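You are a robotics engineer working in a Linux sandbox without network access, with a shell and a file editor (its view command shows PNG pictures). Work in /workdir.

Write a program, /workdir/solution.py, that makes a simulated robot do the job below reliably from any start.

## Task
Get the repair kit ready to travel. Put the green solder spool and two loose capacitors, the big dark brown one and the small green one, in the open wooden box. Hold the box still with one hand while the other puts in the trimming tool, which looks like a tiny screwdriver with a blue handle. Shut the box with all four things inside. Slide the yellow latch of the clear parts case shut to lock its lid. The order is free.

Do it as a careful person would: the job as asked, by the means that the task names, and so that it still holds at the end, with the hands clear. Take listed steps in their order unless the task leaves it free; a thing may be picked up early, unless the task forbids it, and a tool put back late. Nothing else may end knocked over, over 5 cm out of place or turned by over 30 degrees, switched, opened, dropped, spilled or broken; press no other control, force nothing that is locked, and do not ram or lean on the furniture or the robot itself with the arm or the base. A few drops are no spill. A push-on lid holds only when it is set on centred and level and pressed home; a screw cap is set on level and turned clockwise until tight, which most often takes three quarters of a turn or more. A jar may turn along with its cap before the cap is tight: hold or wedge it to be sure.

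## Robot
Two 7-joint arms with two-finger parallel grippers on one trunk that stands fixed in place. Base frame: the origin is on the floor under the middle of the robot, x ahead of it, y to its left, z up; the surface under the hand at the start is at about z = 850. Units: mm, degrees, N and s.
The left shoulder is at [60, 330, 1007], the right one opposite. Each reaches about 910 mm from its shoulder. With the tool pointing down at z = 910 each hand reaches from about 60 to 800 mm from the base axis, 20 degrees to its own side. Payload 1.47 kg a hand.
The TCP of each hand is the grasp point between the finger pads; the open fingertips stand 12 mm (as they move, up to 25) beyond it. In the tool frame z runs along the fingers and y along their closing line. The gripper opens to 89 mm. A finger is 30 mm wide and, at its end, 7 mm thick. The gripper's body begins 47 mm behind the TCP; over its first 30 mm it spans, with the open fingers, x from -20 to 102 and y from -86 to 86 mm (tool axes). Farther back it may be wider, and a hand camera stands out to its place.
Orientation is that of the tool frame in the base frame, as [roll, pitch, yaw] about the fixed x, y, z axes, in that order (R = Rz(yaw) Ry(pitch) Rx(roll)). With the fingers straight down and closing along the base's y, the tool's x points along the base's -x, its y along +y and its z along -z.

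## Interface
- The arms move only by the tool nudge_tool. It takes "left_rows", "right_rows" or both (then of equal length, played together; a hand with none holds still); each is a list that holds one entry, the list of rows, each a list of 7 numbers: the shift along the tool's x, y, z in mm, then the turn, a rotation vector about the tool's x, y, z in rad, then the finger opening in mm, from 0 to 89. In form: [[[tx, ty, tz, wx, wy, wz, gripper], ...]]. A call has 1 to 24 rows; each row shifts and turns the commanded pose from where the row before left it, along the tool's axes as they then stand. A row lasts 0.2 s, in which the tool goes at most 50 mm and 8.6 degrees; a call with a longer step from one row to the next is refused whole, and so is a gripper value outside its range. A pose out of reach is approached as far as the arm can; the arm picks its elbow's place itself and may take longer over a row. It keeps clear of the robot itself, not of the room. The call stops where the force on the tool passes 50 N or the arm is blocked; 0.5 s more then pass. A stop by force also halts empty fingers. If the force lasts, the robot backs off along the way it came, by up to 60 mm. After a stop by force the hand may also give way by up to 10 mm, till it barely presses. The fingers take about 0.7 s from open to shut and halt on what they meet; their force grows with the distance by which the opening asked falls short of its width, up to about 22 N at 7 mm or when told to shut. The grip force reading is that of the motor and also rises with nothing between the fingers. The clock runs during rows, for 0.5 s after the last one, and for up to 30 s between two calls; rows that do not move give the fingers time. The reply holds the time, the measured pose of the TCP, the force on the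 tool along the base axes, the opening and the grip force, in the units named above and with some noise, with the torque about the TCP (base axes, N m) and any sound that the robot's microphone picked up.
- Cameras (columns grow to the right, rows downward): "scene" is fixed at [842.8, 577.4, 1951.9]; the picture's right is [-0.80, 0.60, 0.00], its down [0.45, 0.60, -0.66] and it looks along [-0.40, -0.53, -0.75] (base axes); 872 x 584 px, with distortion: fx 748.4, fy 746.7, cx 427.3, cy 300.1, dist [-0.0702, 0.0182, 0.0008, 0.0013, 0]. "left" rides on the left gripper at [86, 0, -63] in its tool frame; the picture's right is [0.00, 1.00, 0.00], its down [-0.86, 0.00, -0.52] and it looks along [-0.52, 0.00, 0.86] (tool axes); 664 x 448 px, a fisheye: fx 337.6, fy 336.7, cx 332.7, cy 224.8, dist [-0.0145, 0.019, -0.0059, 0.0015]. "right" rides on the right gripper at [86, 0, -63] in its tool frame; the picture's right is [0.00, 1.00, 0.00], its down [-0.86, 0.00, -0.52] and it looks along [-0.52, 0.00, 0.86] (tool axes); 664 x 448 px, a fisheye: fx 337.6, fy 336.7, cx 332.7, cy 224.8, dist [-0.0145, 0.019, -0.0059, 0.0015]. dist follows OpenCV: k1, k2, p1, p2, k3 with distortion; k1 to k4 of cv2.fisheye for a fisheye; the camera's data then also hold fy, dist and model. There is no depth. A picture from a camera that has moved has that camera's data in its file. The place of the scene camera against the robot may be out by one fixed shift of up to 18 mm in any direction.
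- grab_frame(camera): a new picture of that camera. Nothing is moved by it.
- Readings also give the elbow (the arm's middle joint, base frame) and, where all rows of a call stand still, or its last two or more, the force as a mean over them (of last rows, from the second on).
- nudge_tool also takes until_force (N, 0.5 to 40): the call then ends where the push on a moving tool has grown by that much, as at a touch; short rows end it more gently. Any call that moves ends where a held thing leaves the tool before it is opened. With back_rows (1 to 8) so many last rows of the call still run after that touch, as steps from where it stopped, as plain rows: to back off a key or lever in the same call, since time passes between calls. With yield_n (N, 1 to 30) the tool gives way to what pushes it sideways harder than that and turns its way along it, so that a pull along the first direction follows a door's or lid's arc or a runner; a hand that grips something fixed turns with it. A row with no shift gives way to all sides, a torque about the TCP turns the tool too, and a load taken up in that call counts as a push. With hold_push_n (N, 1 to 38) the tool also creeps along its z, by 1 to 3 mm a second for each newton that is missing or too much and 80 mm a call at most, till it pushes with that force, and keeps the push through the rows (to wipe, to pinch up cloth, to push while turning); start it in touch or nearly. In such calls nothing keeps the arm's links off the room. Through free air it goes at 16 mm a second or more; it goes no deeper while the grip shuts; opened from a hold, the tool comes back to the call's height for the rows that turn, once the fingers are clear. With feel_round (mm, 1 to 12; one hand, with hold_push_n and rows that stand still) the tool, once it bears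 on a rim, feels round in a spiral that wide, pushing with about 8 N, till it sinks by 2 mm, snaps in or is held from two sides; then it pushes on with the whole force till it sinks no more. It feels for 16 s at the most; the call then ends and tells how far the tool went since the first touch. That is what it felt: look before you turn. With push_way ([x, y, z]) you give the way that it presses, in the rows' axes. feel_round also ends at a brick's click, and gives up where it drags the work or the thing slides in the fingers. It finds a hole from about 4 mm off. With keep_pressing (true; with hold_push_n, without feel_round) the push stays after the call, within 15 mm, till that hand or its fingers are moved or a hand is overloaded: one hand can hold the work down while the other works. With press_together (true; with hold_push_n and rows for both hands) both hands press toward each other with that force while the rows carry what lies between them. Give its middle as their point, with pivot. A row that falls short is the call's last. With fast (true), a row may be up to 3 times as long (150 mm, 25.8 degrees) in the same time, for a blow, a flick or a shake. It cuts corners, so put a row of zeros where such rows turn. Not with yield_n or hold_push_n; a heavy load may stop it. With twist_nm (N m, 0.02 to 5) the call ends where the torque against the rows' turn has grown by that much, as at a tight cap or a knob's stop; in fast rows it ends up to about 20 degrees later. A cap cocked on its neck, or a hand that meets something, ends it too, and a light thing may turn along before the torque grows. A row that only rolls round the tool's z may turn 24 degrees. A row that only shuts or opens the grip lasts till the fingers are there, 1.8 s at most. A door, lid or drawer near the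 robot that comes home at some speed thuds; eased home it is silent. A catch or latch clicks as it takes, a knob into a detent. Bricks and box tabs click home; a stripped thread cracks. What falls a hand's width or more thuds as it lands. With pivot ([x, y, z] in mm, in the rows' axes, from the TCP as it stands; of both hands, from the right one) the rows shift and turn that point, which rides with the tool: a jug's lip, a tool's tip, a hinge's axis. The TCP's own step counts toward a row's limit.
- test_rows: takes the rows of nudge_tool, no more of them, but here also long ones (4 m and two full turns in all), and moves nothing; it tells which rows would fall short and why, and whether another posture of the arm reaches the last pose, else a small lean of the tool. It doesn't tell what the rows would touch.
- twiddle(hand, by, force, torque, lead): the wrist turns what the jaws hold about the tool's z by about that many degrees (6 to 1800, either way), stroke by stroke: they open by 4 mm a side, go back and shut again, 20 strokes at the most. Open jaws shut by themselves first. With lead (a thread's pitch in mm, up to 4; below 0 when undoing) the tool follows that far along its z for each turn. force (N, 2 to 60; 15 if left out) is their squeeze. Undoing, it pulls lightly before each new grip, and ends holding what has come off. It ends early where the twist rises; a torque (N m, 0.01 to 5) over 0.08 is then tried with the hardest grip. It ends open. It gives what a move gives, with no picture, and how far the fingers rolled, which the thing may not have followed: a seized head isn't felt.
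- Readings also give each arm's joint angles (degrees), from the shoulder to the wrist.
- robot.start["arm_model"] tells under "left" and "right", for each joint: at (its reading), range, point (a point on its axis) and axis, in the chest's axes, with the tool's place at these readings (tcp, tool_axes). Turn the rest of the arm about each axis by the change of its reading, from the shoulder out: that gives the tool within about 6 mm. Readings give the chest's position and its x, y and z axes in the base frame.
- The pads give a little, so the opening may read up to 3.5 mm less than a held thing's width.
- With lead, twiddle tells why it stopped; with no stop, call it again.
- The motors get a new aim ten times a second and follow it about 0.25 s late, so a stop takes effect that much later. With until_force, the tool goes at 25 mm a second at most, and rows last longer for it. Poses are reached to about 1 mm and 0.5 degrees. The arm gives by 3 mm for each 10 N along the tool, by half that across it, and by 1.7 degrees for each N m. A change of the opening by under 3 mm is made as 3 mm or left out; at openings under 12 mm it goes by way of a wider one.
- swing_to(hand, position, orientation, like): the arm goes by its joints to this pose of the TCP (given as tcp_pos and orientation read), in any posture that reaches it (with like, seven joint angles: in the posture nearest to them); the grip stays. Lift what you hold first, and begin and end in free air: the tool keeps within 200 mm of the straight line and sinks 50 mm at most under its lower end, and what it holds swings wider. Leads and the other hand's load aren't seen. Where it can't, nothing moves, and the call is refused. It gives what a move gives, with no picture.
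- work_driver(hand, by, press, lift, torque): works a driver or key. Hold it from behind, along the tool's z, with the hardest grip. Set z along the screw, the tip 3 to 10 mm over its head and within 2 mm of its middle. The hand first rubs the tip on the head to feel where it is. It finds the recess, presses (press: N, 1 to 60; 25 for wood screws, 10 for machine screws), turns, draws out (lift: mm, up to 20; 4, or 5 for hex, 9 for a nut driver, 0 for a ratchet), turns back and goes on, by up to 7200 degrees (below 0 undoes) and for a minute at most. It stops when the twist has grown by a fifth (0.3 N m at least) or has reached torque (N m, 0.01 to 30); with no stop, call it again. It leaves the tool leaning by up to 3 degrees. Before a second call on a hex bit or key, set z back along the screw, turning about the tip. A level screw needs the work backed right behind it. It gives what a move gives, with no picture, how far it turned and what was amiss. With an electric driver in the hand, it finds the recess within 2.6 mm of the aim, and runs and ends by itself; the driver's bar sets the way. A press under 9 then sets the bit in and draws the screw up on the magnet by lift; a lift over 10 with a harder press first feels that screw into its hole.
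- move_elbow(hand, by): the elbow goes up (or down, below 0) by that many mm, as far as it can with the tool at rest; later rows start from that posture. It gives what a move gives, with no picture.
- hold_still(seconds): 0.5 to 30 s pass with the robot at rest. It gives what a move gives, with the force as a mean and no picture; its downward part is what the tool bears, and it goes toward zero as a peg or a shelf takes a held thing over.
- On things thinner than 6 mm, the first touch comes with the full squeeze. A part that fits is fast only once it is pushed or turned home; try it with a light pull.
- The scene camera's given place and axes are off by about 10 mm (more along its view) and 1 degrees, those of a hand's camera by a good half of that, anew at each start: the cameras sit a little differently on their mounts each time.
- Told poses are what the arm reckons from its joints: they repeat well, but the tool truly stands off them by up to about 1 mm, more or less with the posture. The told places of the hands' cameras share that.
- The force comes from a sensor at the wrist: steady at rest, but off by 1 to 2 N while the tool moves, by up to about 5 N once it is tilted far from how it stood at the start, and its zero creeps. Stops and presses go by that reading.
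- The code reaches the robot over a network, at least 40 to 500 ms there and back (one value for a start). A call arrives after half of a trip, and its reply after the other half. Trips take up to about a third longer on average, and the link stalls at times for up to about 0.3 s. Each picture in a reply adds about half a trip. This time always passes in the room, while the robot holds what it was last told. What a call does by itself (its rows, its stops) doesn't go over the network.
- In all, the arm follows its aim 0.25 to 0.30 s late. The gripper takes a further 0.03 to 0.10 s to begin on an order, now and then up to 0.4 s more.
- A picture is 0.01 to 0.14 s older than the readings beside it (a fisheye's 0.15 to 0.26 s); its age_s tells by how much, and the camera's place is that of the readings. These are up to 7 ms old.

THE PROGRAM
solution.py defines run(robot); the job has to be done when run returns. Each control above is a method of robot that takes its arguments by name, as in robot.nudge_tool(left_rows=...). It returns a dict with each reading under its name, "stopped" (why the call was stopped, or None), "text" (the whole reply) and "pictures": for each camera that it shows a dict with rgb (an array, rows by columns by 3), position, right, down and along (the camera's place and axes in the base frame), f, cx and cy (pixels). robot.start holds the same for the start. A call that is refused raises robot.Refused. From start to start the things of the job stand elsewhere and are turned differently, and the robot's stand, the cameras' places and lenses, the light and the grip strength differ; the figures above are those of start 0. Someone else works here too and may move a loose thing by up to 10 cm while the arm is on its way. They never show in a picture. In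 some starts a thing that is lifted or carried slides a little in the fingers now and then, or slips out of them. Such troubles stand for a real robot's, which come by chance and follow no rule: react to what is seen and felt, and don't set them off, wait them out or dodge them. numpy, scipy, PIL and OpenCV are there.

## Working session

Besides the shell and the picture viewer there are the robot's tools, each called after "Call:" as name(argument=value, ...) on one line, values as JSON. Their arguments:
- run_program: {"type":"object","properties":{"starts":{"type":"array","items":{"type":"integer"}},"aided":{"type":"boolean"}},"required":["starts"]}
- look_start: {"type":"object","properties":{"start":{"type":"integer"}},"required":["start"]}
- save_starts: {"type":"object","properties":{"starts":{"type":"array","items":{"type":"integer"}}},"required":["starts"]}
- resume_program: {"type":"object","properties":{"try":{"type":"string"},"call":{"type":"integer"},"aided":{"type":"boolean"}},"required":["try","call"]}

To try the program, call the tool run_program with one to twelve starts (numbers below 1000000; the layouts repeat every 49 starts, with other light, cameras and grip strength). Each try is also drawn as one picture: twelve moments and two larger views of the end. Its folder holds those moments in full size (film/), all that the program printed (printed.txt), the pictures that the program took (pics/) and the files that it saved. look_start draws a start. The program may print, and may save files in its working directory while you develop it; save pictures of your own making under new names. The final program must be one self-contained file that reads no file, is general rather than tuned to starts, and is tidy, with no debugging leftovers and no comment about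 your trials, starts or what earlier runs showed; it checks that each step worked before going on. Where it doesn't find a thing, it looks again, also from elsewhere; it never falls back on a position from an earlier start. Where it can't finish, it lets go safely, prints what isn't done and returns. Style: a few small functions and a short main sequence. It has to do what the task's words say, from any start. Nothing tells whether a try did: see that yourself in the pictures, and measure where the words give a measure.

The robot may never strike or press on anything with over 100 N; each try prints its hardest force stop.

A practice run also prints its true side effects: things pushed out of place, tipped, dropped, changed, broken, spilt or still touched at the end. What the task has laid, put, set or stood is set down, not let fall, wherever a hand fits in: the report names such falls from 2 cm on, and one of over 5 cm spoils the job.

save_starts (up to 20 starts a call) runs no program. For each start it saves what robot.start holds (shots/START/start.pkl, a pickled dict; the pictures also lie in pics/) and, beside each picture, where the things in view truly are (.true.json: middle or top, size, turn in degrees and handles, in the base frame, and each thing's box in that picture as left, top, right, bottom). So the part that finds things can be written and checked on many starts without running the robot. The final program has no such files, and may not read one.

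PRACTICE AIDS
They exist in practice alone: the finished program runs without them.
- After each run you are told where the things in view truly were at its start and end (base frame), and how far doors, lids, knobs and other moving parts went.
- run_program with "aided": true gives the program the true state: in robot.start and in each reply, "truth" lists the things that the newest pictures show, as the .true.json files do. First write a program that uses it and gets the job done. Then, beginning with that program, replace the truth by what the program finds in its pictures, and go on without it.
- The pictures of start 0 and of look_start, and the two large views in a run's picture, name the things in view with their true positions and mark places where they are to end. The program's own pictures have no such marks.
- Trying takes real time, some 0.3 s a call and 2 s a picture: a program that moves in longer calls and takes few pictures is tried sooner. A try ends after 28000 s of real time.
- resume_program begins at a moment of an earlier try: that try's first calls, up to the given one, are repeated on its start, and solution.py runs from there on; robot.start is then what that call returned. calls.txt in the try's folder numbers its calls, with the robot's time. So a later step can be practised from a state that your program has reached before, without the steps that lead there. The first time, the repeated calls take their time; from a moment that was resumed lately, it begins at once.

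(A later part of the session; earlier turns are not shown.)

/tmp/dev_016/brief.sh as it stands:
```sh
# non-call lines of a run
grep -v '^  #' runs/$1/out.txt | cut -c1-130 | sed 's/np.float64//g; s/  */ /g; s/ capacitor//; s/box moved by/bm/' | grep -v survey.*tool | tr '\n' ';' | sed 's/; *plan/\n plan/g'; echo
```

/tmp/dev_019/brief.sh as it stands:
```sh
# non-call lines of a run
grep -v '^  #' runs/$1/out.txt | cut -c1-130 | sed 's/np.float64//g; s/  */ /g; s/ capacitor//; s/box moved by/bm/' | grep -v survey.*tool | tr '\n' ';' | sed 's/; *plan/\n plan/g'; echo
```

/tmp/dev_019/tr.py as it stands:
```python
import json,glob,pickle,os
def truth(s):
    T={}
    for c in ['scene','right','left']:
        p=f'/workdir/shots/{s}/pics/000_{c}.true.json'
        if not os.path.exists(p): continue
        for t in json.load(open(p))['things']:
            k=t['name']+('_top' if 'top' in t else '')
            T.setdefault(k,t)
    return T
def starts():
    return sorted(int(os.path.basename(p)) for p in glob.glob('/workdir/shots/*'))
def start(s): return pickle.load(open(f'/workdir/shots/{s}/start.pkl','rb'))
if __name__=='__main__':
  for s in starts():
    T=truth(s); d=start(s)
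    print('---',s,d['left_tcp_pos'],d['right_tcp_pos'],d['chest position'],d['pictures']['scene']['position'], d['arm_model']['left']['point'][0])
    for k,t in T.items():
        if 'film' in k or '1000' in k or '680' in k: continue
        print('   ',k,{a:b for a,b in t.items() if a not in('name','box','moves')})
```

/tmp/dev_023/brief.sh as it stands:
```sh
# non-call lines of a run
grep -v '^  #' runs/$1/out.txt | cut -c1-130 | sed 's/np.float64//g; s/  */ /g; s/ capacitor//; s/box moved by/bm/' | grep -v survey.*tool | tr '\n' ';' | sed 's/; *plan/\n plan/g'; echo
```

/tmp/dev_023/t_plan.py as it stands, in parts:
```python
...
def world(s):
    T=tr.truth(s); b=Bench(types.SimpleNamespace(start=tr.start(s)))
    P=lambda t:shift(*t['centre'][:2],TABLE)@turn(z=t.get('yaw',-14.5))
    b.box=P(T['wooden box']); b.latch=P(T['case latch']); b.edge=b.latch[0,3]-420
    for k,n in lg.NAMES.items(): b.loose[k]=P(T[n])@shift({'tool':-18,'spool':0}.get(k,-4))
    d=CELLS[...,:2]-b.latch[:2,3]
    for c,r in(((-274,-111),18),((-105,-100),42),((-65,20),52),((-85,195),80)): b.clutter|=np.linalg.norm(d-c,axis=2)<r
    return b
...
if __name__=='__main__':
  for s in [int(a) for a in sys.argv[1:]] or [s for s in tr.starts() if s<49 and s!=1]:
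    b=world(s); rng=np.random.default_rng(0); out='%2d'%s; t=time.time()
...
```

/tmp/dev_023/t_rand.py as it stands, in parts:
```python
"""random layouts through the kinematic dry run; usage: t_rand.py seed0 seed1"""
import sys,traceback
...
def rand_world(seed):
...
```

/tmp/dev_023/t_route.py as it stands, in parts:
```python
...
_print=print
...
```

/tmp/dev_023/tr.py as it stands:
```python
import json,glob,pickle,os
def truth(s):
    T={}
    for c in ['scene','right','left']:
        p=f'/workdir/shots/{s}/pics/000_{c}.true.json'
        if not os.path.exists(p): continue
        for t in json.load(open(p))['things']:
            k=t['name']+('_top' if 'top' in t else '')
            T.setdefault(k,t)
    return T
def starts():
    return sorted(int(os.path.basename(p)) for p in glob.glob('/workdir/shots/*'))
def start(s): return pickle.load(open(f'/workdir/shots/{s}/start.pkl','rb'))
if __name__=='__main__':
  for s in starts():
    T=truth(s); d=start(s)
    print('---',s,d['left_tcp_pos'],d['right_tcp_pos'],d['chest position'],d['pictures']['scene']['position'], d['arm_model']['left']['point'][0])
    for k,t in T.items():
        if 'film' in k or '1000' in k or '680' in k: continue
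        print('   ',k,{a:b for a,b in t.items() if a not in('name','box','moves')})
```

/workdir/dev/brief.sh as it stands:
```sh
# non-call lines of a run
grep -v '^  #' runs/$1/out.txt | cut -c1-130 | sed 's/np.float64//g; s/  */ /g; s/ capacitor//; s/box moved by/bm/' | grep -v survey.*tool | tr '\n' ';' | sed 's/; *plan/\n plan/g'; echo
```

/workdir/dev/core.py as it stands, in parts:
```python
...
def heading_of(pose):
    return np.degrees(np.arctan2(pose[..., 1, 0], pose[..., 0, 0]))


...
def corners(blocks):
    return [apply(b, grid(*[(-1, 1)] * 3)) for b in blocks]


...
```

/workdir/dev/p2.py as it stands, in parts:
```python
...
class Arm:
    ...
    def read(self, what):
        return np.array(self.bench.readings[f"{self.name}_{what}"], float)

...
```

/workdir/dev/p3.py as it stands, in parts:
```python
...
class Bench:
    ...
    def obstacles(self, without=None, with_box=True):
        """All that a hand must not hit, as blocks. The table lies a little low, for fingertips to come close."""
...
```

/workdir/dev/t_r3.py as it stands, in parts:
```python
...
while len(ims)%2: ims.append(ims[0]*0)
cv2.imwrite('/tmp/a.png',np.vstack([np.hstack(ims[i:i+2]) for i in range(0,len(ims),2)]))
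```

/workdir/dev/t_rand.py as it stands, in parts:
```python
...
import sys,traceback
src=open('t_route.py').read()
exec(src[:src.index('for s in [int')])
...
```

Call:
run_program(starts=[35,84,51,52,53,54])

```text
start 35: the program ran to its end; ended at 308 s after 150 calls; force stops 0; side effects: none; picture: runs/025_start35/film.png
truly, at the start (base frame, mm): solder spool middle [315.0, 44.0, 861.0], turned -125.0 degrees; wooden box top [385.0, 232.0, 860.0], turned 167.0 degrees; 4700 microfarad radial capacitor middle [221.0, -247.0, 859.0], turned -89.0 degrees; wooden box middle [385.0, 232.0, 873.0], turned 167.0 degrees; 470 microfarad 50 volt radial capacitor middle [303.0, -415.0, 856.0], turned 67.0 degrees; trimming tool middle [325.0, -228.0, 854.0], turned -106.0 degrees; wooden box lid middle [447.0, 218.0, 942.0], turned to 105.0 degrees (shut 0.0, open 105.0); case latch middle [624.0, -299.0, 907.0], slid to 0.0 (shut 12.0, open 0.0); 1000 microfarad axial capacitor middle [475.0, -98.0, 857.0], turned -27.0 degrees; 1000 microfarad axial capacitor middle [500.0, -134.0, 857.0], turned -14.0 degrees; 1000 microfarad axial capacitor middle [498.0, -114.0, 858.0], turned -14.0 degrees; 1000 microfarad axial capacitor middle [523.0, -169.0, 857.0], turned -26.0 degrees; 1000 microfarad axial capacitor middle [526.0, -154.0, 860.0], turned 157.0 degrees; 1000 microfarad axial capacitor middle [489.0, -78.0, 857.0], turned -160.0 degrees; 1000 microfarad axial capacitor middle [478.0, -65.0, 862.0], turned 22.0 degrees; 1000 microfarad axial capacitor middle [524.0, -125.0, 857.0], turned -25.0 degrees
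truly, at the end (base frame, mm): solder spool middle [397.0, 211.0, 871.0], turned 99.0 degrees; wooden box top [388.0, 234.0, 860.0], turned 166.0 degrees; 4700 microfarad radial capacitor middle [411.0, 263.0, 869.0], turned -14.0 degrees; wooden box middle [388.0, 234.0, 873.0], turned 166.0 degrees; 470 microfarad 50 volt radial capacitor middle [359.0, 203.0, 866.0], turned 166.0 degrees; trimming tool middle [380.0, 256.0, 864.0], turned -106.0 degrees; wooden box lid middle [388.0, 235.0, 900.0], turned to -0.0 degrees (shut 0.0, open 105.0); case latch middle [639.0, -302.0, 907.0], slid to 12.5 (shut 12.0, open 0.0)
truly, parts that move: wooden box lid turns from 0 (shut) to 105 (open) degrees: 105 at the start, -0 to 105 on the way, -0 at the end; case latch slides from 12 (shut) to 0 (open) mm: 0 at the start, 0 to 12.5 on the way, 12.5 at the end; tester switch slides from 0 (shut) to 14 (open) mm: 0 at the start, 0 to 0 on the way, 0 at the end; tester start key slides from 0 (shut) to 2 (open) mm: -0 at the start, -0 to -0 on the way, -0 at the end; tester dial turns from 0 (shut) to 120 (open) degrees: 0 at the start, 0 to 0 on the way, 0 at the end; tester cover turns from 0 (shut) to 100 (open) degrees: -0 at the start, -0 to -0 on the way, -0 at the end; parts case lid turns from 0 (shut) to 180 (open) degrees: -0 at the start, -0 to -0 on the way, -0 at the end
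The repair kit is ready to travel.
cpu 17 calls 151

start 84: the program ran to its end; ended at 373 s after 156 calls; force stops 0; side effects: none; picture: runs/025_start84/film.png
truly, at the start (base frame, mm): solder spool middle [315.0, 44.0, 861.0], turned -125.0 degrees; wooden box top [385.0, 232.0, 860.0], turned 167.0 degrees; 4700 microfarad radial capacitor middle [221.0, -247.0, 859.0], turned -89.0 degrees; wooden box middle [385.0, 232.0, 873.0], turned 167.0 degrees; 470 microfarad 50 volt radial capacitor middle [303.0, -415.0, 856.0], turned 67.0 degrees; trimming tool middle [325.0, -228.0, 854.0], turned -106.0 degrees; wooden box lid middle [447.0, 218.0, 942.0], turned to 105.0 degrees (shut 0.0, open 105.0); case latch middle [624.0, -299.0, 907.0], slid to 0.0 (shut 12.0, open 0.0); 1000 microfarad axial capacitor middle [475.0, -98.0, 857.0], turned -27.0 degrees; 1000 microfarad axial capacitor middle [500.0, -134.0, 857.0], turned -14.0 degrees; 1000 microfarad axial capacitor middle [498.0, -114.0, 858.0], turned -14.0 degrees; 1000 microfarad axial capacitor middle [478.0, -65.0, 862.0], turned 22.0 degrees; 1000 microfarad axial capacitor middle [489.0, -78.0, 857.0], turned -160.0 degrees; 1000 microfarad axial capacitor middle [523.0, -169.0, 857.0], turned -26.0 degrees; 1000 microfarad axial capacitor middle [511.0, -88.0, 857.0], turned 44.0 degrees; 1000 microfarad axial capacitor middle [526.0, -154.0, 860.0], turned 157.0 degrees
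truly, at the end (base frame, mm): solder spool middle [397.0, 207.0, 871.0], turned 95.0 degrees; wooden box top [387.0, 231.0, 860.0], turned 166.0 degrees; 4700 microfarad radial capacitor middle [408.0, 261.0, 872.0], turned -13.0 degrees; wooden box middle [387.0, 231.0, 873.0], turned 166.0 degrees; 470 microfarad 50 volt radial capacitor middle [358.0, 199.0, 866.0], turned 166.0 degrees; trimming tool middle [378.0, 254.0, 864.0], turned -107.0 degrees; wooden box lid middle [387.0, 231.0, 900.0], turned to -0.0 degrees (shut 0.0, open 105.0); case latch middle [639.0, -302.0, 907.0], slid to 12.4 (shut 12.0, open 0.0)
truly, parts that move: wooden box lid turns from 0 (shut) to 105 (open) degrees: 105 at the start, -0 to 105 on the way, -0 at the end; case latch slides from 12 (shut) to 0 (open) mm: 0 at the start, 0 to 12.5 on the way, 12.4 at the end; tester switch slides from 0 (shut) to 14 (open) mm: 0 at the start, 0 to 0 on the way, 0 at the end; tester start key slides from 0 (shut) to 2 (open) mm: -0 at the start, -0 to -0 on the way, -0 at the end; tester dial turns from 0 (shut) to 120 (open) degrees: 0 at the start, 0 to 0 on the way, 0 at the end; tester cover turns from 0 (shut) to 100 (open) degrees: -0 at the start, -0 to -0 on the way, -0 at the end; parts case lid turns from 0 (shut) to 180 (open) degrees: -0 at the start, -0 to -0 on the way, -0 at the end
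The repair kit is ready to travel.
cpu 16 calls 156

start 51: the program ran to its end; ended at 338 s after 149 calls; force stops 0; side effects: none; picture: runs/025_start51/film.png
truly, at the start (base frame, mm): solder spool middle [231.0, -98.0, 861.0], turned 161.0 degrees; wooden box top [251.0, 193.0, 860.0], turned 137.0 degrees; 4700 microfarad radial capacitor middle [204.0, 70.0, 859.0], turned -71.0 degrees; wooden box middle [251.0, 193.0, 873.0], turned 137.0 degrees; 470 microfarad 50 volt radial capacitor middle [261.0, -205.0, 856.0], turned 104.0 degrees; trimming tool middle [291.0, 29.0, 854.0], turned 74.0 degrees; wooden box lid middle [298.0, 150.0, 942.0], turned to 105.0 degrees (shut 0.0, open 105.0); case latch middle [574.0, -249.0, 907.0], slid to 0.0 (shut 12.0, open 0.0); 1000 microfarad axial capacitor middle [425.0, -48.0, 857.0], turned -27.0 degrees; 1000 microfarad axial capacitor middle [450.0, -84.0, 857.0], turned -14.0 degrees; 1000 microfarad axial capacitor middle [448.0, -64.0, 858.0], turned -14.0 degrees; 1000 microfarad axial capacitor middle [439.0, -28.0, 857.0], turned -160.0 degrees; 1000 microfarad axial capacitor middle [428.0, -15.0, 862.0], turned 22.0 degrees; 1000 microfarad axial capacitor middle [473.0, -119.0, 857.0], turned -26.0 degrees; 1000 microfarad axial capacitor middle [474.0, -75.0, 857.0], turned -25.0 degrees; 1000 microfarad axial capacitor middle [476.0, -104.0, 860.0], turned 157.0 degrees
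truly, at the end (base frame, mm): solder spool middle [280.0, 193.0, 871.0], turned -2.0 degrees; wooden box top [257.0, 189.0, 860.0], turned 135.0 degrees; 4700 microfarad radial capacitor middle [238.0, 161.0, 869.0], turned 134.0 degrees; wooden box middle [257.0, 189.0, 873.0], turned 135.0 degrees; 470 microfarad 50 volt radial capacitor middle [269.0, 228.0, 866.0], turned 107.0 degrees; trimming tool middle [230.0, 184.0, 864.0], turned 54.0 degrees; wooden box lid middle [257.0, 189.0, 900.0], turned to -0.0 degrees (shut 0.0, open 105.0); case latch middle [590.0, -252.0, 907.0], slid to 12.5 (shut 12.0, open 0.0); tester cover middle [464.0, 622.0, 920.0], turned to -0.0 degrees (shut 0.0, open 100.0)
truly, parts that move: wooden box lid turns from 0 (shut) to 105 (open) degrees: 105 at the start, -0 to 105 on the way, -0 at the end; case latch slides from 12 (shut) to 0 (open) mm: 0 at the start, 0 to 12.5 on the way, 12.5 at the end; parts scale tare button slides from 0 (shut) to 2 (open) mm: -0 at the start, -0 to -0 on the way, -0 at the end; tester cover turns from 0 (shut) to 100 (open) degrees: -0 at the start, -0 to -0 on the way, -0 at the end; tester switch slides from 0 (shut) to 14 (open) mm: 0 at the start, 0 to 0 on the way, 0 at the end; tester start key slides from 0 (shut) to 2 (open) mm: -0 at the start, -0 to -0 on the way, -0 at the end; tester dial turns from 0 (shut) to 120 (open) degrees: 0 at the start, 0 to 0 on the way, 0 at the end; parts case lid turns from 0 (shut) to 180 (open) degrees: -0 at the start, -0 to -0 on the way, -0 at the end
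The repair kit is ready to travel.
cpu 23 calls 150

start 52: the program ran to its end; ended at 298 s after 150 calls; force stops 0; side effects: none; picture: runs/025_start52/film.png
truly, at the start (base frame, mm): solder spool middle [377.0, 29.0, 861.0], turned -87.0 degrees; wooden box top [343.0, 208.0, 860.0], turned 8.0 degrees; 4700 microfarad radial capacitor middle [435.0, -274.0, 859.0], turned -26.0 degrees; wooden box middle [343.0, 208.0, 873.0], turned 8.0 degrees; 470 microfarad 50 volt radial capacitor middle [502.0, -254.0, 856.0], turned 45.0 degrees; trimming tool middle [486.0, -198.0, 854.0], turned 24.0 degrees; wooden box lid middle [280.0, 199.0, 942.0], turned to 105.0 degrees (shut 0.0, open 105.0); case latch middle [674.0, -249.0, 907.0], slid to 0.0 (shut 12.0, open 0.0); 680 microfarad radial capacitor middle [551.0, -340.0, 856.0], turned -95.0 degrees; 680 microfarad radial capacitor middle [561.0, -347.0, 858.0], turned 98.0 degrees; 680 microfarad radial capacitor middle [567.0, -332.0, 856.0], turned -82.0 degrees; 680 microfarad radial capacitor middle [586.0, -338.0, 860.0], turned -134.0 degrees; 680 microfarad radial capacitor middle [578.0, -329.0, 856.0], turned -134.0 degrees; 680 microfarad radial capacitor middle [591.0, -351.0, 859.0], turned -134.0 degrees; 680 microfarad radial capacitor middle [576.0, -351.0, 856.0], turned 97.0 degrees; 680 microfarad radial capacitor middle [547.0, -361.0, 856.0], turned 121.0 degrees
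truly, at the end (base frame, mm): solder spool middle [334.0, 188.0, 871.0], turned -38.0 degrees; wooden box top [345.0, 208.0, 860.0], turned 7.0 degrees; 4700 microfarad radial capacitor middle [332.0, 243.0, 875.0], turned 7.0 degrees; wooden box middle [345.0, 208.0, 873.0], turned 7.0 degrees; 470 microfarad 50 volt radial capacitor middle [370.0, 175.0, 866.0], turned 7.0 degrees; trimming tool middle [353.0, 231.0, 864.0], turned -79.0 degrees; wooden box lid middle [345.0, 208.0, 900.0], turned to -0.0 degrees (shut 0.0, open 105.0); case latch middle [689.0, -252.0, 907.0], slid to 12.5 (shut 12.0, open 0.0)
truly, parts that move: wooden box lid turns from 0 (shut) to 105 (open) degrees: 105 at the start, -0 to 105 on the way, -0 at the end; case latch slides from 12 (shut) to 0 (open) mm: 0 at the start, 0 to 12.5 on the way, 12.5 at the end; tester switch slides from 0 (shut) to 14 (open) mm: 0 at the start, 0 to 0 on the way, 0 at the end; tester start key slides from 0 (shut) to 2 (open) mm: -0 at the start, -0 to -0 on the way, -0 at the end; tester dial turns from 0 (shut) to 120 (open) degrees: 0 at the start, 0 to 0 on the way, 0 at the end; tester cover turns from 0 (shut) to 100 (open) degrees: -0 at the start, -0 to -0 on the way, -0 at the end; parts case lid turns from 0 (shut) to 180 (open) degrees: -0 at the start, -0 to -0 on the way, -0 at the end
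The repair kit is ready to travel.
cpu 21 calls 151

start 53: the program ran to its end; ended at 634 s after 276 calls; force stops 0; side effects: none; picture: runs/025_start53/film.png
truly, at the start (base frame, mm): solder spool middle [327.0, -85.0, 861.0], turned -69.0 degrees; wooden box top [224.0, 83.0, 860.0], turned 40.0 degrees; 4700 microfarad radial capacitor middle [348.0, 91.0, 859.0], turned 115.0 degrees; wooden box middle [224.0, 83.0, 873.0], turned 40.0 degrees; 470 microfarad 50 volt radial capacitor middle [190.0, -352.0, 856.0], turned 133.0 degrees; trimming tool middle [277.0, -243.0, 854.0], turned 148.0 degrees; wooden box lid middle [175.0, 41.0, 942.0], turned to 105.0 degrees (shut 0.0, open 105.0); case latch middle [574.0, -249.0, 907.0], slid to 0.0 (shut 12.0, open 0.0); empty label core middle [300.0, -360.0, 863.0], turned -90.0 degrees; film capacitor middle [486.0, -194.0, 854.0], turned -136.0 degrees; film capacitor middle [493.0, -227.0, 854.0], turned -3.0 degrees; 680 microfarad radial capacitor middle [451.0, -340.0, 856.0], turned -95.0 degrees; 1000 microfarad axial capacitor middle [473.0, -119.0, 857.0], turned -26.0 degrees; 680 microfarad radial capacitor middle [467.0, -332.0, 856.0], turned -82.0 degrees; 1000 microfarad axial capacitor middle [450.0, -84.0, 857.0], turned -14.0 degrees; 1000 microfarad axial capacitor middle [492.0, -135.0, 860.0], turned 46.0 degrees
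truly, at the end (base frame, mm): solder spool middle [224.0, 62.0, 871.0], turned -64.0 degrees; wooden box top [224.0, 83.0, 860.0], turned 40.0 degrees; 4700 microfarad radial capacitor middle [191.0, 99.0, 869.0], turned -141.0 degrees; wooden box middle [224.0, 83.0, 873.0], turned 40.0 degrees; 470 microfarad 50 volt radial capacitor middle [254.0, 66.0, 866.0], turned -123.0 degrees; trimming tool middle [223.0, 102.0, 864.0], turned -57.0 degrees; wooden box lid middle [224.0, 84.0, 900.0], turned to -0.0 degrees (shut 0.0, open 105.0); case latch middle [590.0, -252.0, 907.0], slid to 12.5 (shut 12.0, open 0.0); tester cover middle [464.0, 622.0, 920.0], turned to -0.0 degrees (shut 0.0, open 100.0)
truly, parts that move: wooden box lid turns from 0 (shut) to 105 (open) degrees: 105 at the start, -0 to 105 on the way, -0 at the end; case latch slides from 12 (shut) to 0 (open) mm: 0 at the start, 0 to 12.5 on the way, 12.5 at the end; parts scale tare button slides from 0 (shut) to 2 (open) mm: -0 at the start, -0 to -0 on the way, -0 at the end; tester cover turns from 0 (shut) to 100 (open) degrees: -0 at the start, -0 to -0 on the way, -0 at the end; tester switch slides from 0 (shut) to 14 (open) mm: 0 at the start, 0 to 0 on the way, 0 at the end; tester start key slides from 0 (shut) to 2 (open) mm: -0 at the start, -0 to -0 on the way, -0 at the end; tester dial turns from 0 (shut) to 120 (open) degrees: 0 at the start, 0 to 0 on the way, 0 at the end; parts case lid turns from 0 (shut) to 180 (open) degrees: -0 at the start, -0 to -0 on the way, -0 at the end
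pack: the box is not where it was
pack: the box is not where it was
The repair kit is ready to travel.
cpu 162 calls 277

start 54: the program ran to its end; ended at 276 s after 145 calls; force stops 0; side effects: none; picture: runs/025_start54/film.png
truly, at the start (base frame, mm): solder spool middle [317.0, -132.0, 861.0], turned -15.0 degrees; wooden box top [306.0, 13.0, 860.0], turned -13.0 degrees; 4700 microfarad radial capacitor middle [271.0, 138.0, 859.0], turned -110.0 degrees; wooden box middle [306.0, 13.0, 873.0], turned -13.0 degrees; 470 microfarad 50 volt radial capacitor middle [277.0, -282.0, 856.0], turned -170.0 degrees; trimming tool middle [430.0, -362.0, 854.0], turned -127.0 degrees; wooden box lid middle [244.0, 27.0, 942.0], turned to 105.0 degrees (shut 0.0, open 105.0); case latch middle [624.0, -249.0, 907.0], slid to 0.0 (shut 12.0, open 0.0); 1000 microfarad axial capacitor middle [478.0, -15.0, 862.0], turned 22.0 degrees; 1000 microfarad axial capacitor middle [510.0, 3.0, 858.0], turned 33.0 degrees; 1000 microfarad axial capacitor middle [489.0, -28.0, 857.0], turned -160.0 degrees; 1000 microfarad axial capacitor middle [475.0, -48.0, 857.0], turned -27.0 degrees; 1000 microfarad axial capacitor middle [521.0, -11.0, 857.0], turned 30.0 degrees; 1000 microfarad axial capacitor middle [542.0, 26.0, 860.0], turned 29.0 degrees; 1000 microfarad axial capacitor middle [511.0, -38.0, 857.0], turned 44.0 degrees; 1000 microfarad axial capacitor middle [545.0, 0.0, 858.0], turned -20.0 degrees
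truly, at the end (base frame, mm): solder spool middle [298.0, 31.0, 871.0], turned -68.0 degrees; wooden box top [306.0, 13.0, 860.0], turned -13.0 degrees; 4700 microfarad radial capacitor middle [282.0, -18.0, 872.0], turned 166.0 degrees; wooden box middle [306.0, 13.0, 873.0], turned -13.0 degrees; 470 microfarad 50 volt radial capacitor middle [326.0, 56.0, 866.0], turned -146.0 degrees; trimming tool middle [311.0, -11.0, 864.0], turned 74.0 degrees; wooden box lid middle [306.0, 12.0, 900.0], turned to -0.0 degrees (shut 0.0, open 105.0); case latch middle [640.0, -252.0, 907.0], slid to 12.5 (shut 12.0, open 0.0)
truly, parts that move: wooden box lid turns from 0 (shut) to 105 (open) degrees: 105 at the start, -0 to 105 on the way, -0 at the end; case latch slides from 12 (shut) to 0 (open) mm: 0 at the start, 0 to 12.5 on the way, 12.5 at the end; tester switch slides from 0 (shut) to 14 (open) mm: 0 at the start, 0 to 0 on the way, 0 at the end; parts case lid turns from 0 (shut) to 180 (open) degrees: -0 at the start, -0 to -0 on the way, -0 at the end
The repair kit is ready to travel.
cpu 16 calls 146
```

```bash
cd /workdir; sh dev/brief.sh 025_start53; grep -n -B4 '^pack' runs/025_start53/out.txt | cut -c1-170;  sh dev/brief.sh 025_start51; cat /tmp/rand1.txt | tr '\n' ';'
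```

```text
 survey 160 (0.97, 406) {'sma': (192.0, -355.0, 133), 'big': (350.0, 88.0, 116), 'spo': (327.0, -85.0, 100), 'too': (291.0, -253.
 plan tool right True [ 19. 0. -54.] [ 12. -36. 12.] [[-0.8, 0.0, -0.6], [13.9, 68.8, 57.1]]; seen tool [ 287. -251.] 149 off 4.8 0 doubt 0.104 (0.22, 5);pack: the box is not where it was; route 18 900.0 0.0 0.45; survey 160 (0.95, 404) {'sma': (193.0, -355.0, 133), 'big': (350.0, 87.0, 115), 'spo': (327.0, -85.0, 105), 'too': (291.0, -253.
 plan tool right True [ 19. -0. -54.] [ 12. -36. 10.] [[-0.8, 0.0, -0.6], [13.9, 68.8, 57.1]]; seen tool [ 287.8 -251.9] 149 off 3.5 0 doubt 0.1 (0.22, 5);pack: the box is not where it was; route 18 900.0 0.0 0.45; survey 160 (0.96, 1026) {'sma': (192.0, -356.0, 132), 'big': (350.0, 87.0, 114), 'spo': (326.0, -85.0, 111), 'too': (290.0, -254
 plan tool left True [-10. -0. -56.] [12. 33. 13.] [[-0.0, 0.8, -0.6], [43.8, -38.9, 57.1]]; seen tool [ 288.9 -255. ] 149 off 1.7 0 doubt 0.059 (0.47, 12); route 18 940.0 0.0 0.45; bm [0.2 0.7] -0.0 (0.96, 211); route 18 940.0 0.0 0.45; bm [ 0.8 -1.1] -0.3 (0.92, 185); down tool [11.1 31.8 13.3] -89
 plan small right True [ 19. -0. -54.] [ 18. -37. 18.] None; seen small [ 190.7 -355.2] 119 off 1.6 -13 doubt 0.091 ; route 18 900.0 70.0 0.45; bm [-1.4 2.4] -0.2 (0.93, 223); down small [ 16.2 -37. 9.7] -180
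 plan spool right True [ 0. 0. -57.] [-14. -19. 20.] None; seen spool [325.2 -84.8] -144 off 1.3 0 doubt 0.027 ; route 18 900.0 70.0 0.45; bm [-1. -0.3] -0.5 (0.86, 202); down spool [-14. -19.7 11.3] -179
 plan big left True [ 0. 0. -57.] [-10. 35. 22.] None; seen big [349.4 86.2] 116 off 0.7 2 doubt 0.058 ; route 18 900.0 0.0 0.45; bm [ 0.8 -2.6] 1.2 (0.84, 236); down big [-10.1 34.1 9.2] 179; bm [0.7 1.9] -0.8 (0.92, 141); lid gap 1.7; latch [16.4 1.2] slid 13.4;The repair kit is ready to travel.;cpu 162 calls 277;
27-  # 31 86 travel>swing l [189.8, 144.3, 1120.0] F [-1.4, -0.5, 0.4] w 88.7 q [9, -37, 0, 133, 40, 115, 56] 
28-  # 32 88 travel>grip l [190.3, 144.5, 1120.0] F [-1.3, -0.4, 0.4] w 19.5 q [9, -37, 0, 133, 40, 115, 56] 
29-  # 33 90 hold_box>travel l [189.7, 144.6, 967.0] F [-1.5, -0.4, 0.6] w 19.5 q [8, -32, 4, 154, 39, 95, 41] 
30-  # 35 hold_box>look grab_frame left 
31:pack: the box is not where it was
--
73-  # 80 198 travel>swing l [189.9, 144.1, 1120.2] F [-1.6, -0.4, 0.2] w 88.3 q [8, -37, 0, 133, 40, 115, 56] 
74-  # 81 200 travel>grip l [190.2, 144.3, 1120.2] F [-1.9, -0.6, 0.1] w 20.5 q [8, -37, 0, 133, 40, 115, 56] 
75-  # 82 202 hold_box>travel l [190.4, 144.0, 967.0] F [-1.5, -0.2, 0.3] w 20.5 q [8, -32, 4, 154, 39, 95, 41] 
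76-  # 84 hold_box>look grab_frame left 
77:pack: the box is not where it was
 survey 160 (0.89, 378) {'sma': (262.0, -209.0, 104), 'big': (203.0, 74.0, 109), 'spo': (231.0, -99.0, 115), 'too': (286.0, 12.0,
 plan tool right True [ 0. 0. -57.] [12. 36. 10.] [[-0.0, 0.6, -0.8], [43.8, -46.1, 58.2]]; seen tool [285.3 11.7] 74 off 0.4 1 doubt 0.032 (0.23, 5); route 18 900.0 0.0 0.45; bm [ 0.4 -2.1] -0.4 (0.85, 206); route 18 980.0 -70.0 0.0; bm [0.8 2.5] -0.0 (0.92, 199); down tool [12.2 35.4 9.6] -87
 plan small right True [ 0. 0. -57.] [ 14. -34. 16.] None; seen small [ 261.5 -209.2] -77 off 0.3 -1 doubt 0.041 ; route 18 1060.0 0.0 0.2; bm [-0.7 -0.2] 0.0 (0.91, 162); down small [ 15.2 -34.6 10.6] 152
 plan spool left True [ 0. 0. -57.] [-14. -17. 22.] None; seen spool [231. -98.5] 115 off 0.9 0 doubt 0.026 ; route 18 980.0 -70.0 0.2; bm [ 0.8 -0.5] -0.6 (0.94, 192); down spool [-14.6 -16.7 10.9] 177
 plan big left True [ 19. -8. -53.] [-10. 35. 24.] None; seen big [202.7 72.9] 108 off 1.0 -1 doubt 0.057 ; route 18 980.0 -70.0 0.45; bm [ 0.4 -0.2] 0.2 (0.82, 250); down big [-10.4 34.1 11.2] 180; bm [-2.8 -0.8] 0.1 (0.85, 109); lid gap 1.8; latch [16. 1.] slid 13.0;The repair kit is ready to travel.;cpu 23 calls 150;
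1000 [389.0, 282.0, -119] 9s;1001 [342.0, 109.0, 35] 28s;1002 [427.0, 187.0, -26] 5s;1003 [351.0, 56.0, -122] 3s;1004 [325.0, 173.0, 137] 0s TROUBLE no way to get the tool into the box too ['pack'];1005 [337.0, 188.0, -130] 23s;1006 [318.0, 239.0, 86] 28s;1007 [348.0, 128.0, 71] 0s TROUBLE no way to get the tool into the box too ['pack'];1008 [272.0, 93.0, -6] 2s;1009 [293.0, 218.0, 101] 136s TROUBLE no way to get the tool into the box too ['pack'];1010 [362.0, 200.0, -7] 5s;1011 [355.0, 115.0, 30] 4s;1012 [389.0, 74.0, -50] 4s;1013 [397.0, 232.0, 161] 4s;1014 [389.0, 188.0, -144] 6s;1015 [444.0, 260.0, -11] 4s;1016 [386.0, 70.0, -151] 5s TROUBLE no way to get the big capacitor into the box big ['pack'];1017 [368.0, 135.0, 169] 3s;1018 [428.0, 161.0, -67] 6s;1019 [353.0, 103.0, -117] 66s TROUBLE no way to get the small capacitor into the box sma ['pack'];1020 [373.0, 80.0, -105] 4s;1021 [295.0, 108.0, -153] 15s;1022 [519.0, 114.0, 137] 17s;1023 [404.0, 222.0, -91] 6s;1024 [383.0, 293.0, -41] 3s;1025 [430.0, 238.0, 93] 62s;1026 [326.0, 42.0, 13] 3s;1027 [352.0, 127.0, 4] 2s;1028 [428.0, 231.0, 65] 26s;1029 [356.0, 232.0, 66] 33s;1030 [446.0, 267.0, 15] 3s;1031 [370.0, 361.0, -116] 15s;1032 [284.0, 208.0, 89] 79s TROUBLE no way to get the tool into the box too ['pack'];1033 [390.0, 447.0, -165] 3s;1034 [435.0, 268.0, -29] 3s;1035 [390.0, 36.0, -20] 4s;1036 [300.0, 142.0, -73] 9s;1037 [344.0, 176.0, 164] 3s;1038 [333.0, 221.0, 138] 3s;1039 [354.0, 183.0, -108] 4s;1040 [353.0, 46.0, -148] 21s;1041 [339.0, 260.0, -107] 35s;1042 [358.0, 99.0, 83] 32s;1043 [451.0, 222.0, -60] 3s;1044 [342.0, 140.0, -126] 27s;1045 [288.0, 226.0, -159] 8s;1046 [374.0, 213.0, 169] 3s;1047 [389.0, 407.0, -154] 3s;1048 [382.0, 273.0, 79] 62s TROUBLE no way to get the tool into the box too ['pack'];1049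 [319.0, 174.0, -97] 3s;1050 [355.0, 213.0, 106] 16s;1051 [485.0, 214.0, -156] 3s;1052 [346.0, 325.0, 0] 2s;1053 [371.0, 186.0, 50] 12s;1054 [401.0, 202.0, 115] 6s;
```

```bash
cd /workdir/dev; sleep 420; grep TROUBLE /tmp/rand1.txt; wc -l /tmp/rand1.txt; grep -c relay /tmp/rand1.txt; sed -n '/^def world/,/^if __name__/p' t_plan.py; cat > _a.py <<'E'
import tr
src=open('t_route.py').read()
exec(src[:src.index('for s in [int')])
for s in tr.starts():
    if s<49 and s!=1:
        b=world(s); _print(s,[*b.box[:2,3].round().astype(int).tolist(),round(heading_of(b.box))],end='; ')
E
python3 _a.py
```

```text
1004 [325.0, 173.0, 137] 0s TROUBLE no way to get the tool into the box too ['pack']
1007 [348.0, 128.0, 71] 0s TROUBLE no way to get the tool into the box too ['pack']
1009 [293.0, 218.0, 101] 136s TROUBLE no way to get the tool into the box too ['pack']
1016 [386.0, 70.0, -151] 5s TROUBLE no way to get the big capacitor into the box big ['pack']
1019 [353.0, 103.0, -117] 66s TROUBLE no way to get the small capacitor into the box sma ['pack']
1032 [284.0, 208.0, 89] 79s TROUBLE no way to get the tool into the box too ['pack']
1048 [382.0, 273.0, 79] 62s TROUBLE no way to get the tool into the box too ['pack']
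1056 [340.0, 17.0, -150] 0s TROUBLE no way to get the tool into the box too ['pack']
1073 [307.0, 359.0, 107] 18s TROUBLE no way to get the tool into the box too ['pack']
1084 [357.0, 205.0, 13] 4s TROUBLE no way to get the big capacitor into the box big ['pack']
85 /tmp/rand1.txt
3
def world(s):
    T=tr.truth(s); b=Bench(types.SimpleNamespace(start=tr.start(s)))
    P=lambda t:shift(*t['centre'][:2],TABLE)@turn(z=t.get('yaw',-14.5))
    b.box=P(T['wooden box']); b.latch=P(T['case latch']); b.edge=b.latch[0,3]-420
    for k,n in lg.NAMES.items(): b.loose[k]=P(T[n])@shift({'tool':-18,'spool':0}.get(k,-4))
    d=CELLS[...,:2]-b.latch[:2,3]
    for c,r in(((-274,-111),18),((-105,-100),42),((-65,20),52),((-85,195),80)): b.clutter|=np.linalg.norm(d-c,axis=2)<r
    return b
def lean(p): return np.degrees(np.arccos(min(1,abs(p[2,2]))))
if __name__=='__main__':
0 [327, 164, 118]; 2 [251, 193, 137]; 3 [343, 208, 8]; 4 [224, 83, 40]; 5 [306, 13, -13]; 6 [355, 106, 119]; 7 [353, 33, 58]; 8 [340, 178, 67]; 9 [393, 18, -168]; 10 [388, 208, 28]; 12 [271, 175, 171]; 13 [339, 173, 161]; 14 [327, 221, -72]; 15 [348, 196, 136]; 16 [298, 89, 153]; 17 [379, 375, -120]; 18 [385, 123, -51]; 19 [494, 138, -113]; 20 [328, 135, -81]; 21 [358, 332, -88]; 22 [418, 234, 167]; 23 [424, 1, 174]; 24 [432, 249, 110]; 25 [337, 211, 129]; 26 [394, 186, 42]; 27 [264, 73, 116]; 28 [256, 178, 148]; 29 [422, 202, -86]; 
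```

```bash
cd /workdir/dev; wc -l /tmp/rand1.txt; grep TROUBLE /tmp/rand1.txt | tail -n +11; cat res.py; cat > _a.py <<'E'
import sys
src=open('t_rand.py').read()
exec(src[:src.index("if __name__")])
ims=[]
for s in (1004,1007,1056,1016,1084,1019):
    b=rand_world(s)
    im=np.full((450,700,3),255,np.uint8); px=lambda p: np.c_[300-p[:,1]*0.7,450-(p[:,0]-20)*0.7].astype(np.int32)
    for c in corners(b.obstacles()[1:]): cv2.polylines(im,[cv2.convexHull(px(c))],True,(0,0,0),1)
    for k,p in b.loose.items(): cv2.putText(im,k[:3],tuple(px(p[None,:3,3])[0].tolist()),0,0.45,(0,0,255),1)
    cv2.putText(im,str(s),(5,20),0,0.6,(255,0,0),1); ims.append(im[:,:600])
cv2.imwrite('/tmp/a.png',np.vstack([np.hstack(ims[i:i+2]) for i in (0,2,4)]))
E
python3 _a.py
```

```text
111 /tmp/rand1.txt
1085 [344.0, 154.0, -176] 2s TROUBLE no way to get the big capacitor into the box big ['pack']
"""usage: res.py run 'python run on self (the bench) after init' : builds a solution.py for resume_program"""
import sys; sys.path.insert(0,'/workdir/dev')
from lg import *
m=load(sys.argv[1])[0][2]
hook='''
_init=Bench.__init__
def _new(self,robot):
    now=robot.start; robot.start={**now,'arm_model':%r,'chest position':%r}; _init(self,robot)
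    for a in self.arms: a.opening=89.0 if a.read('width')>85 else float(round(float(a.read('width'))))
    %s
Bench.__init__=_new
'''%(m['arm_model'],m['chest position'],sys.argv[2])
open('/workdir/solution.py','w').write(open('/workdir/dev/core.py').read()+hook+open('/workdir/dev/tail.py').read())
```

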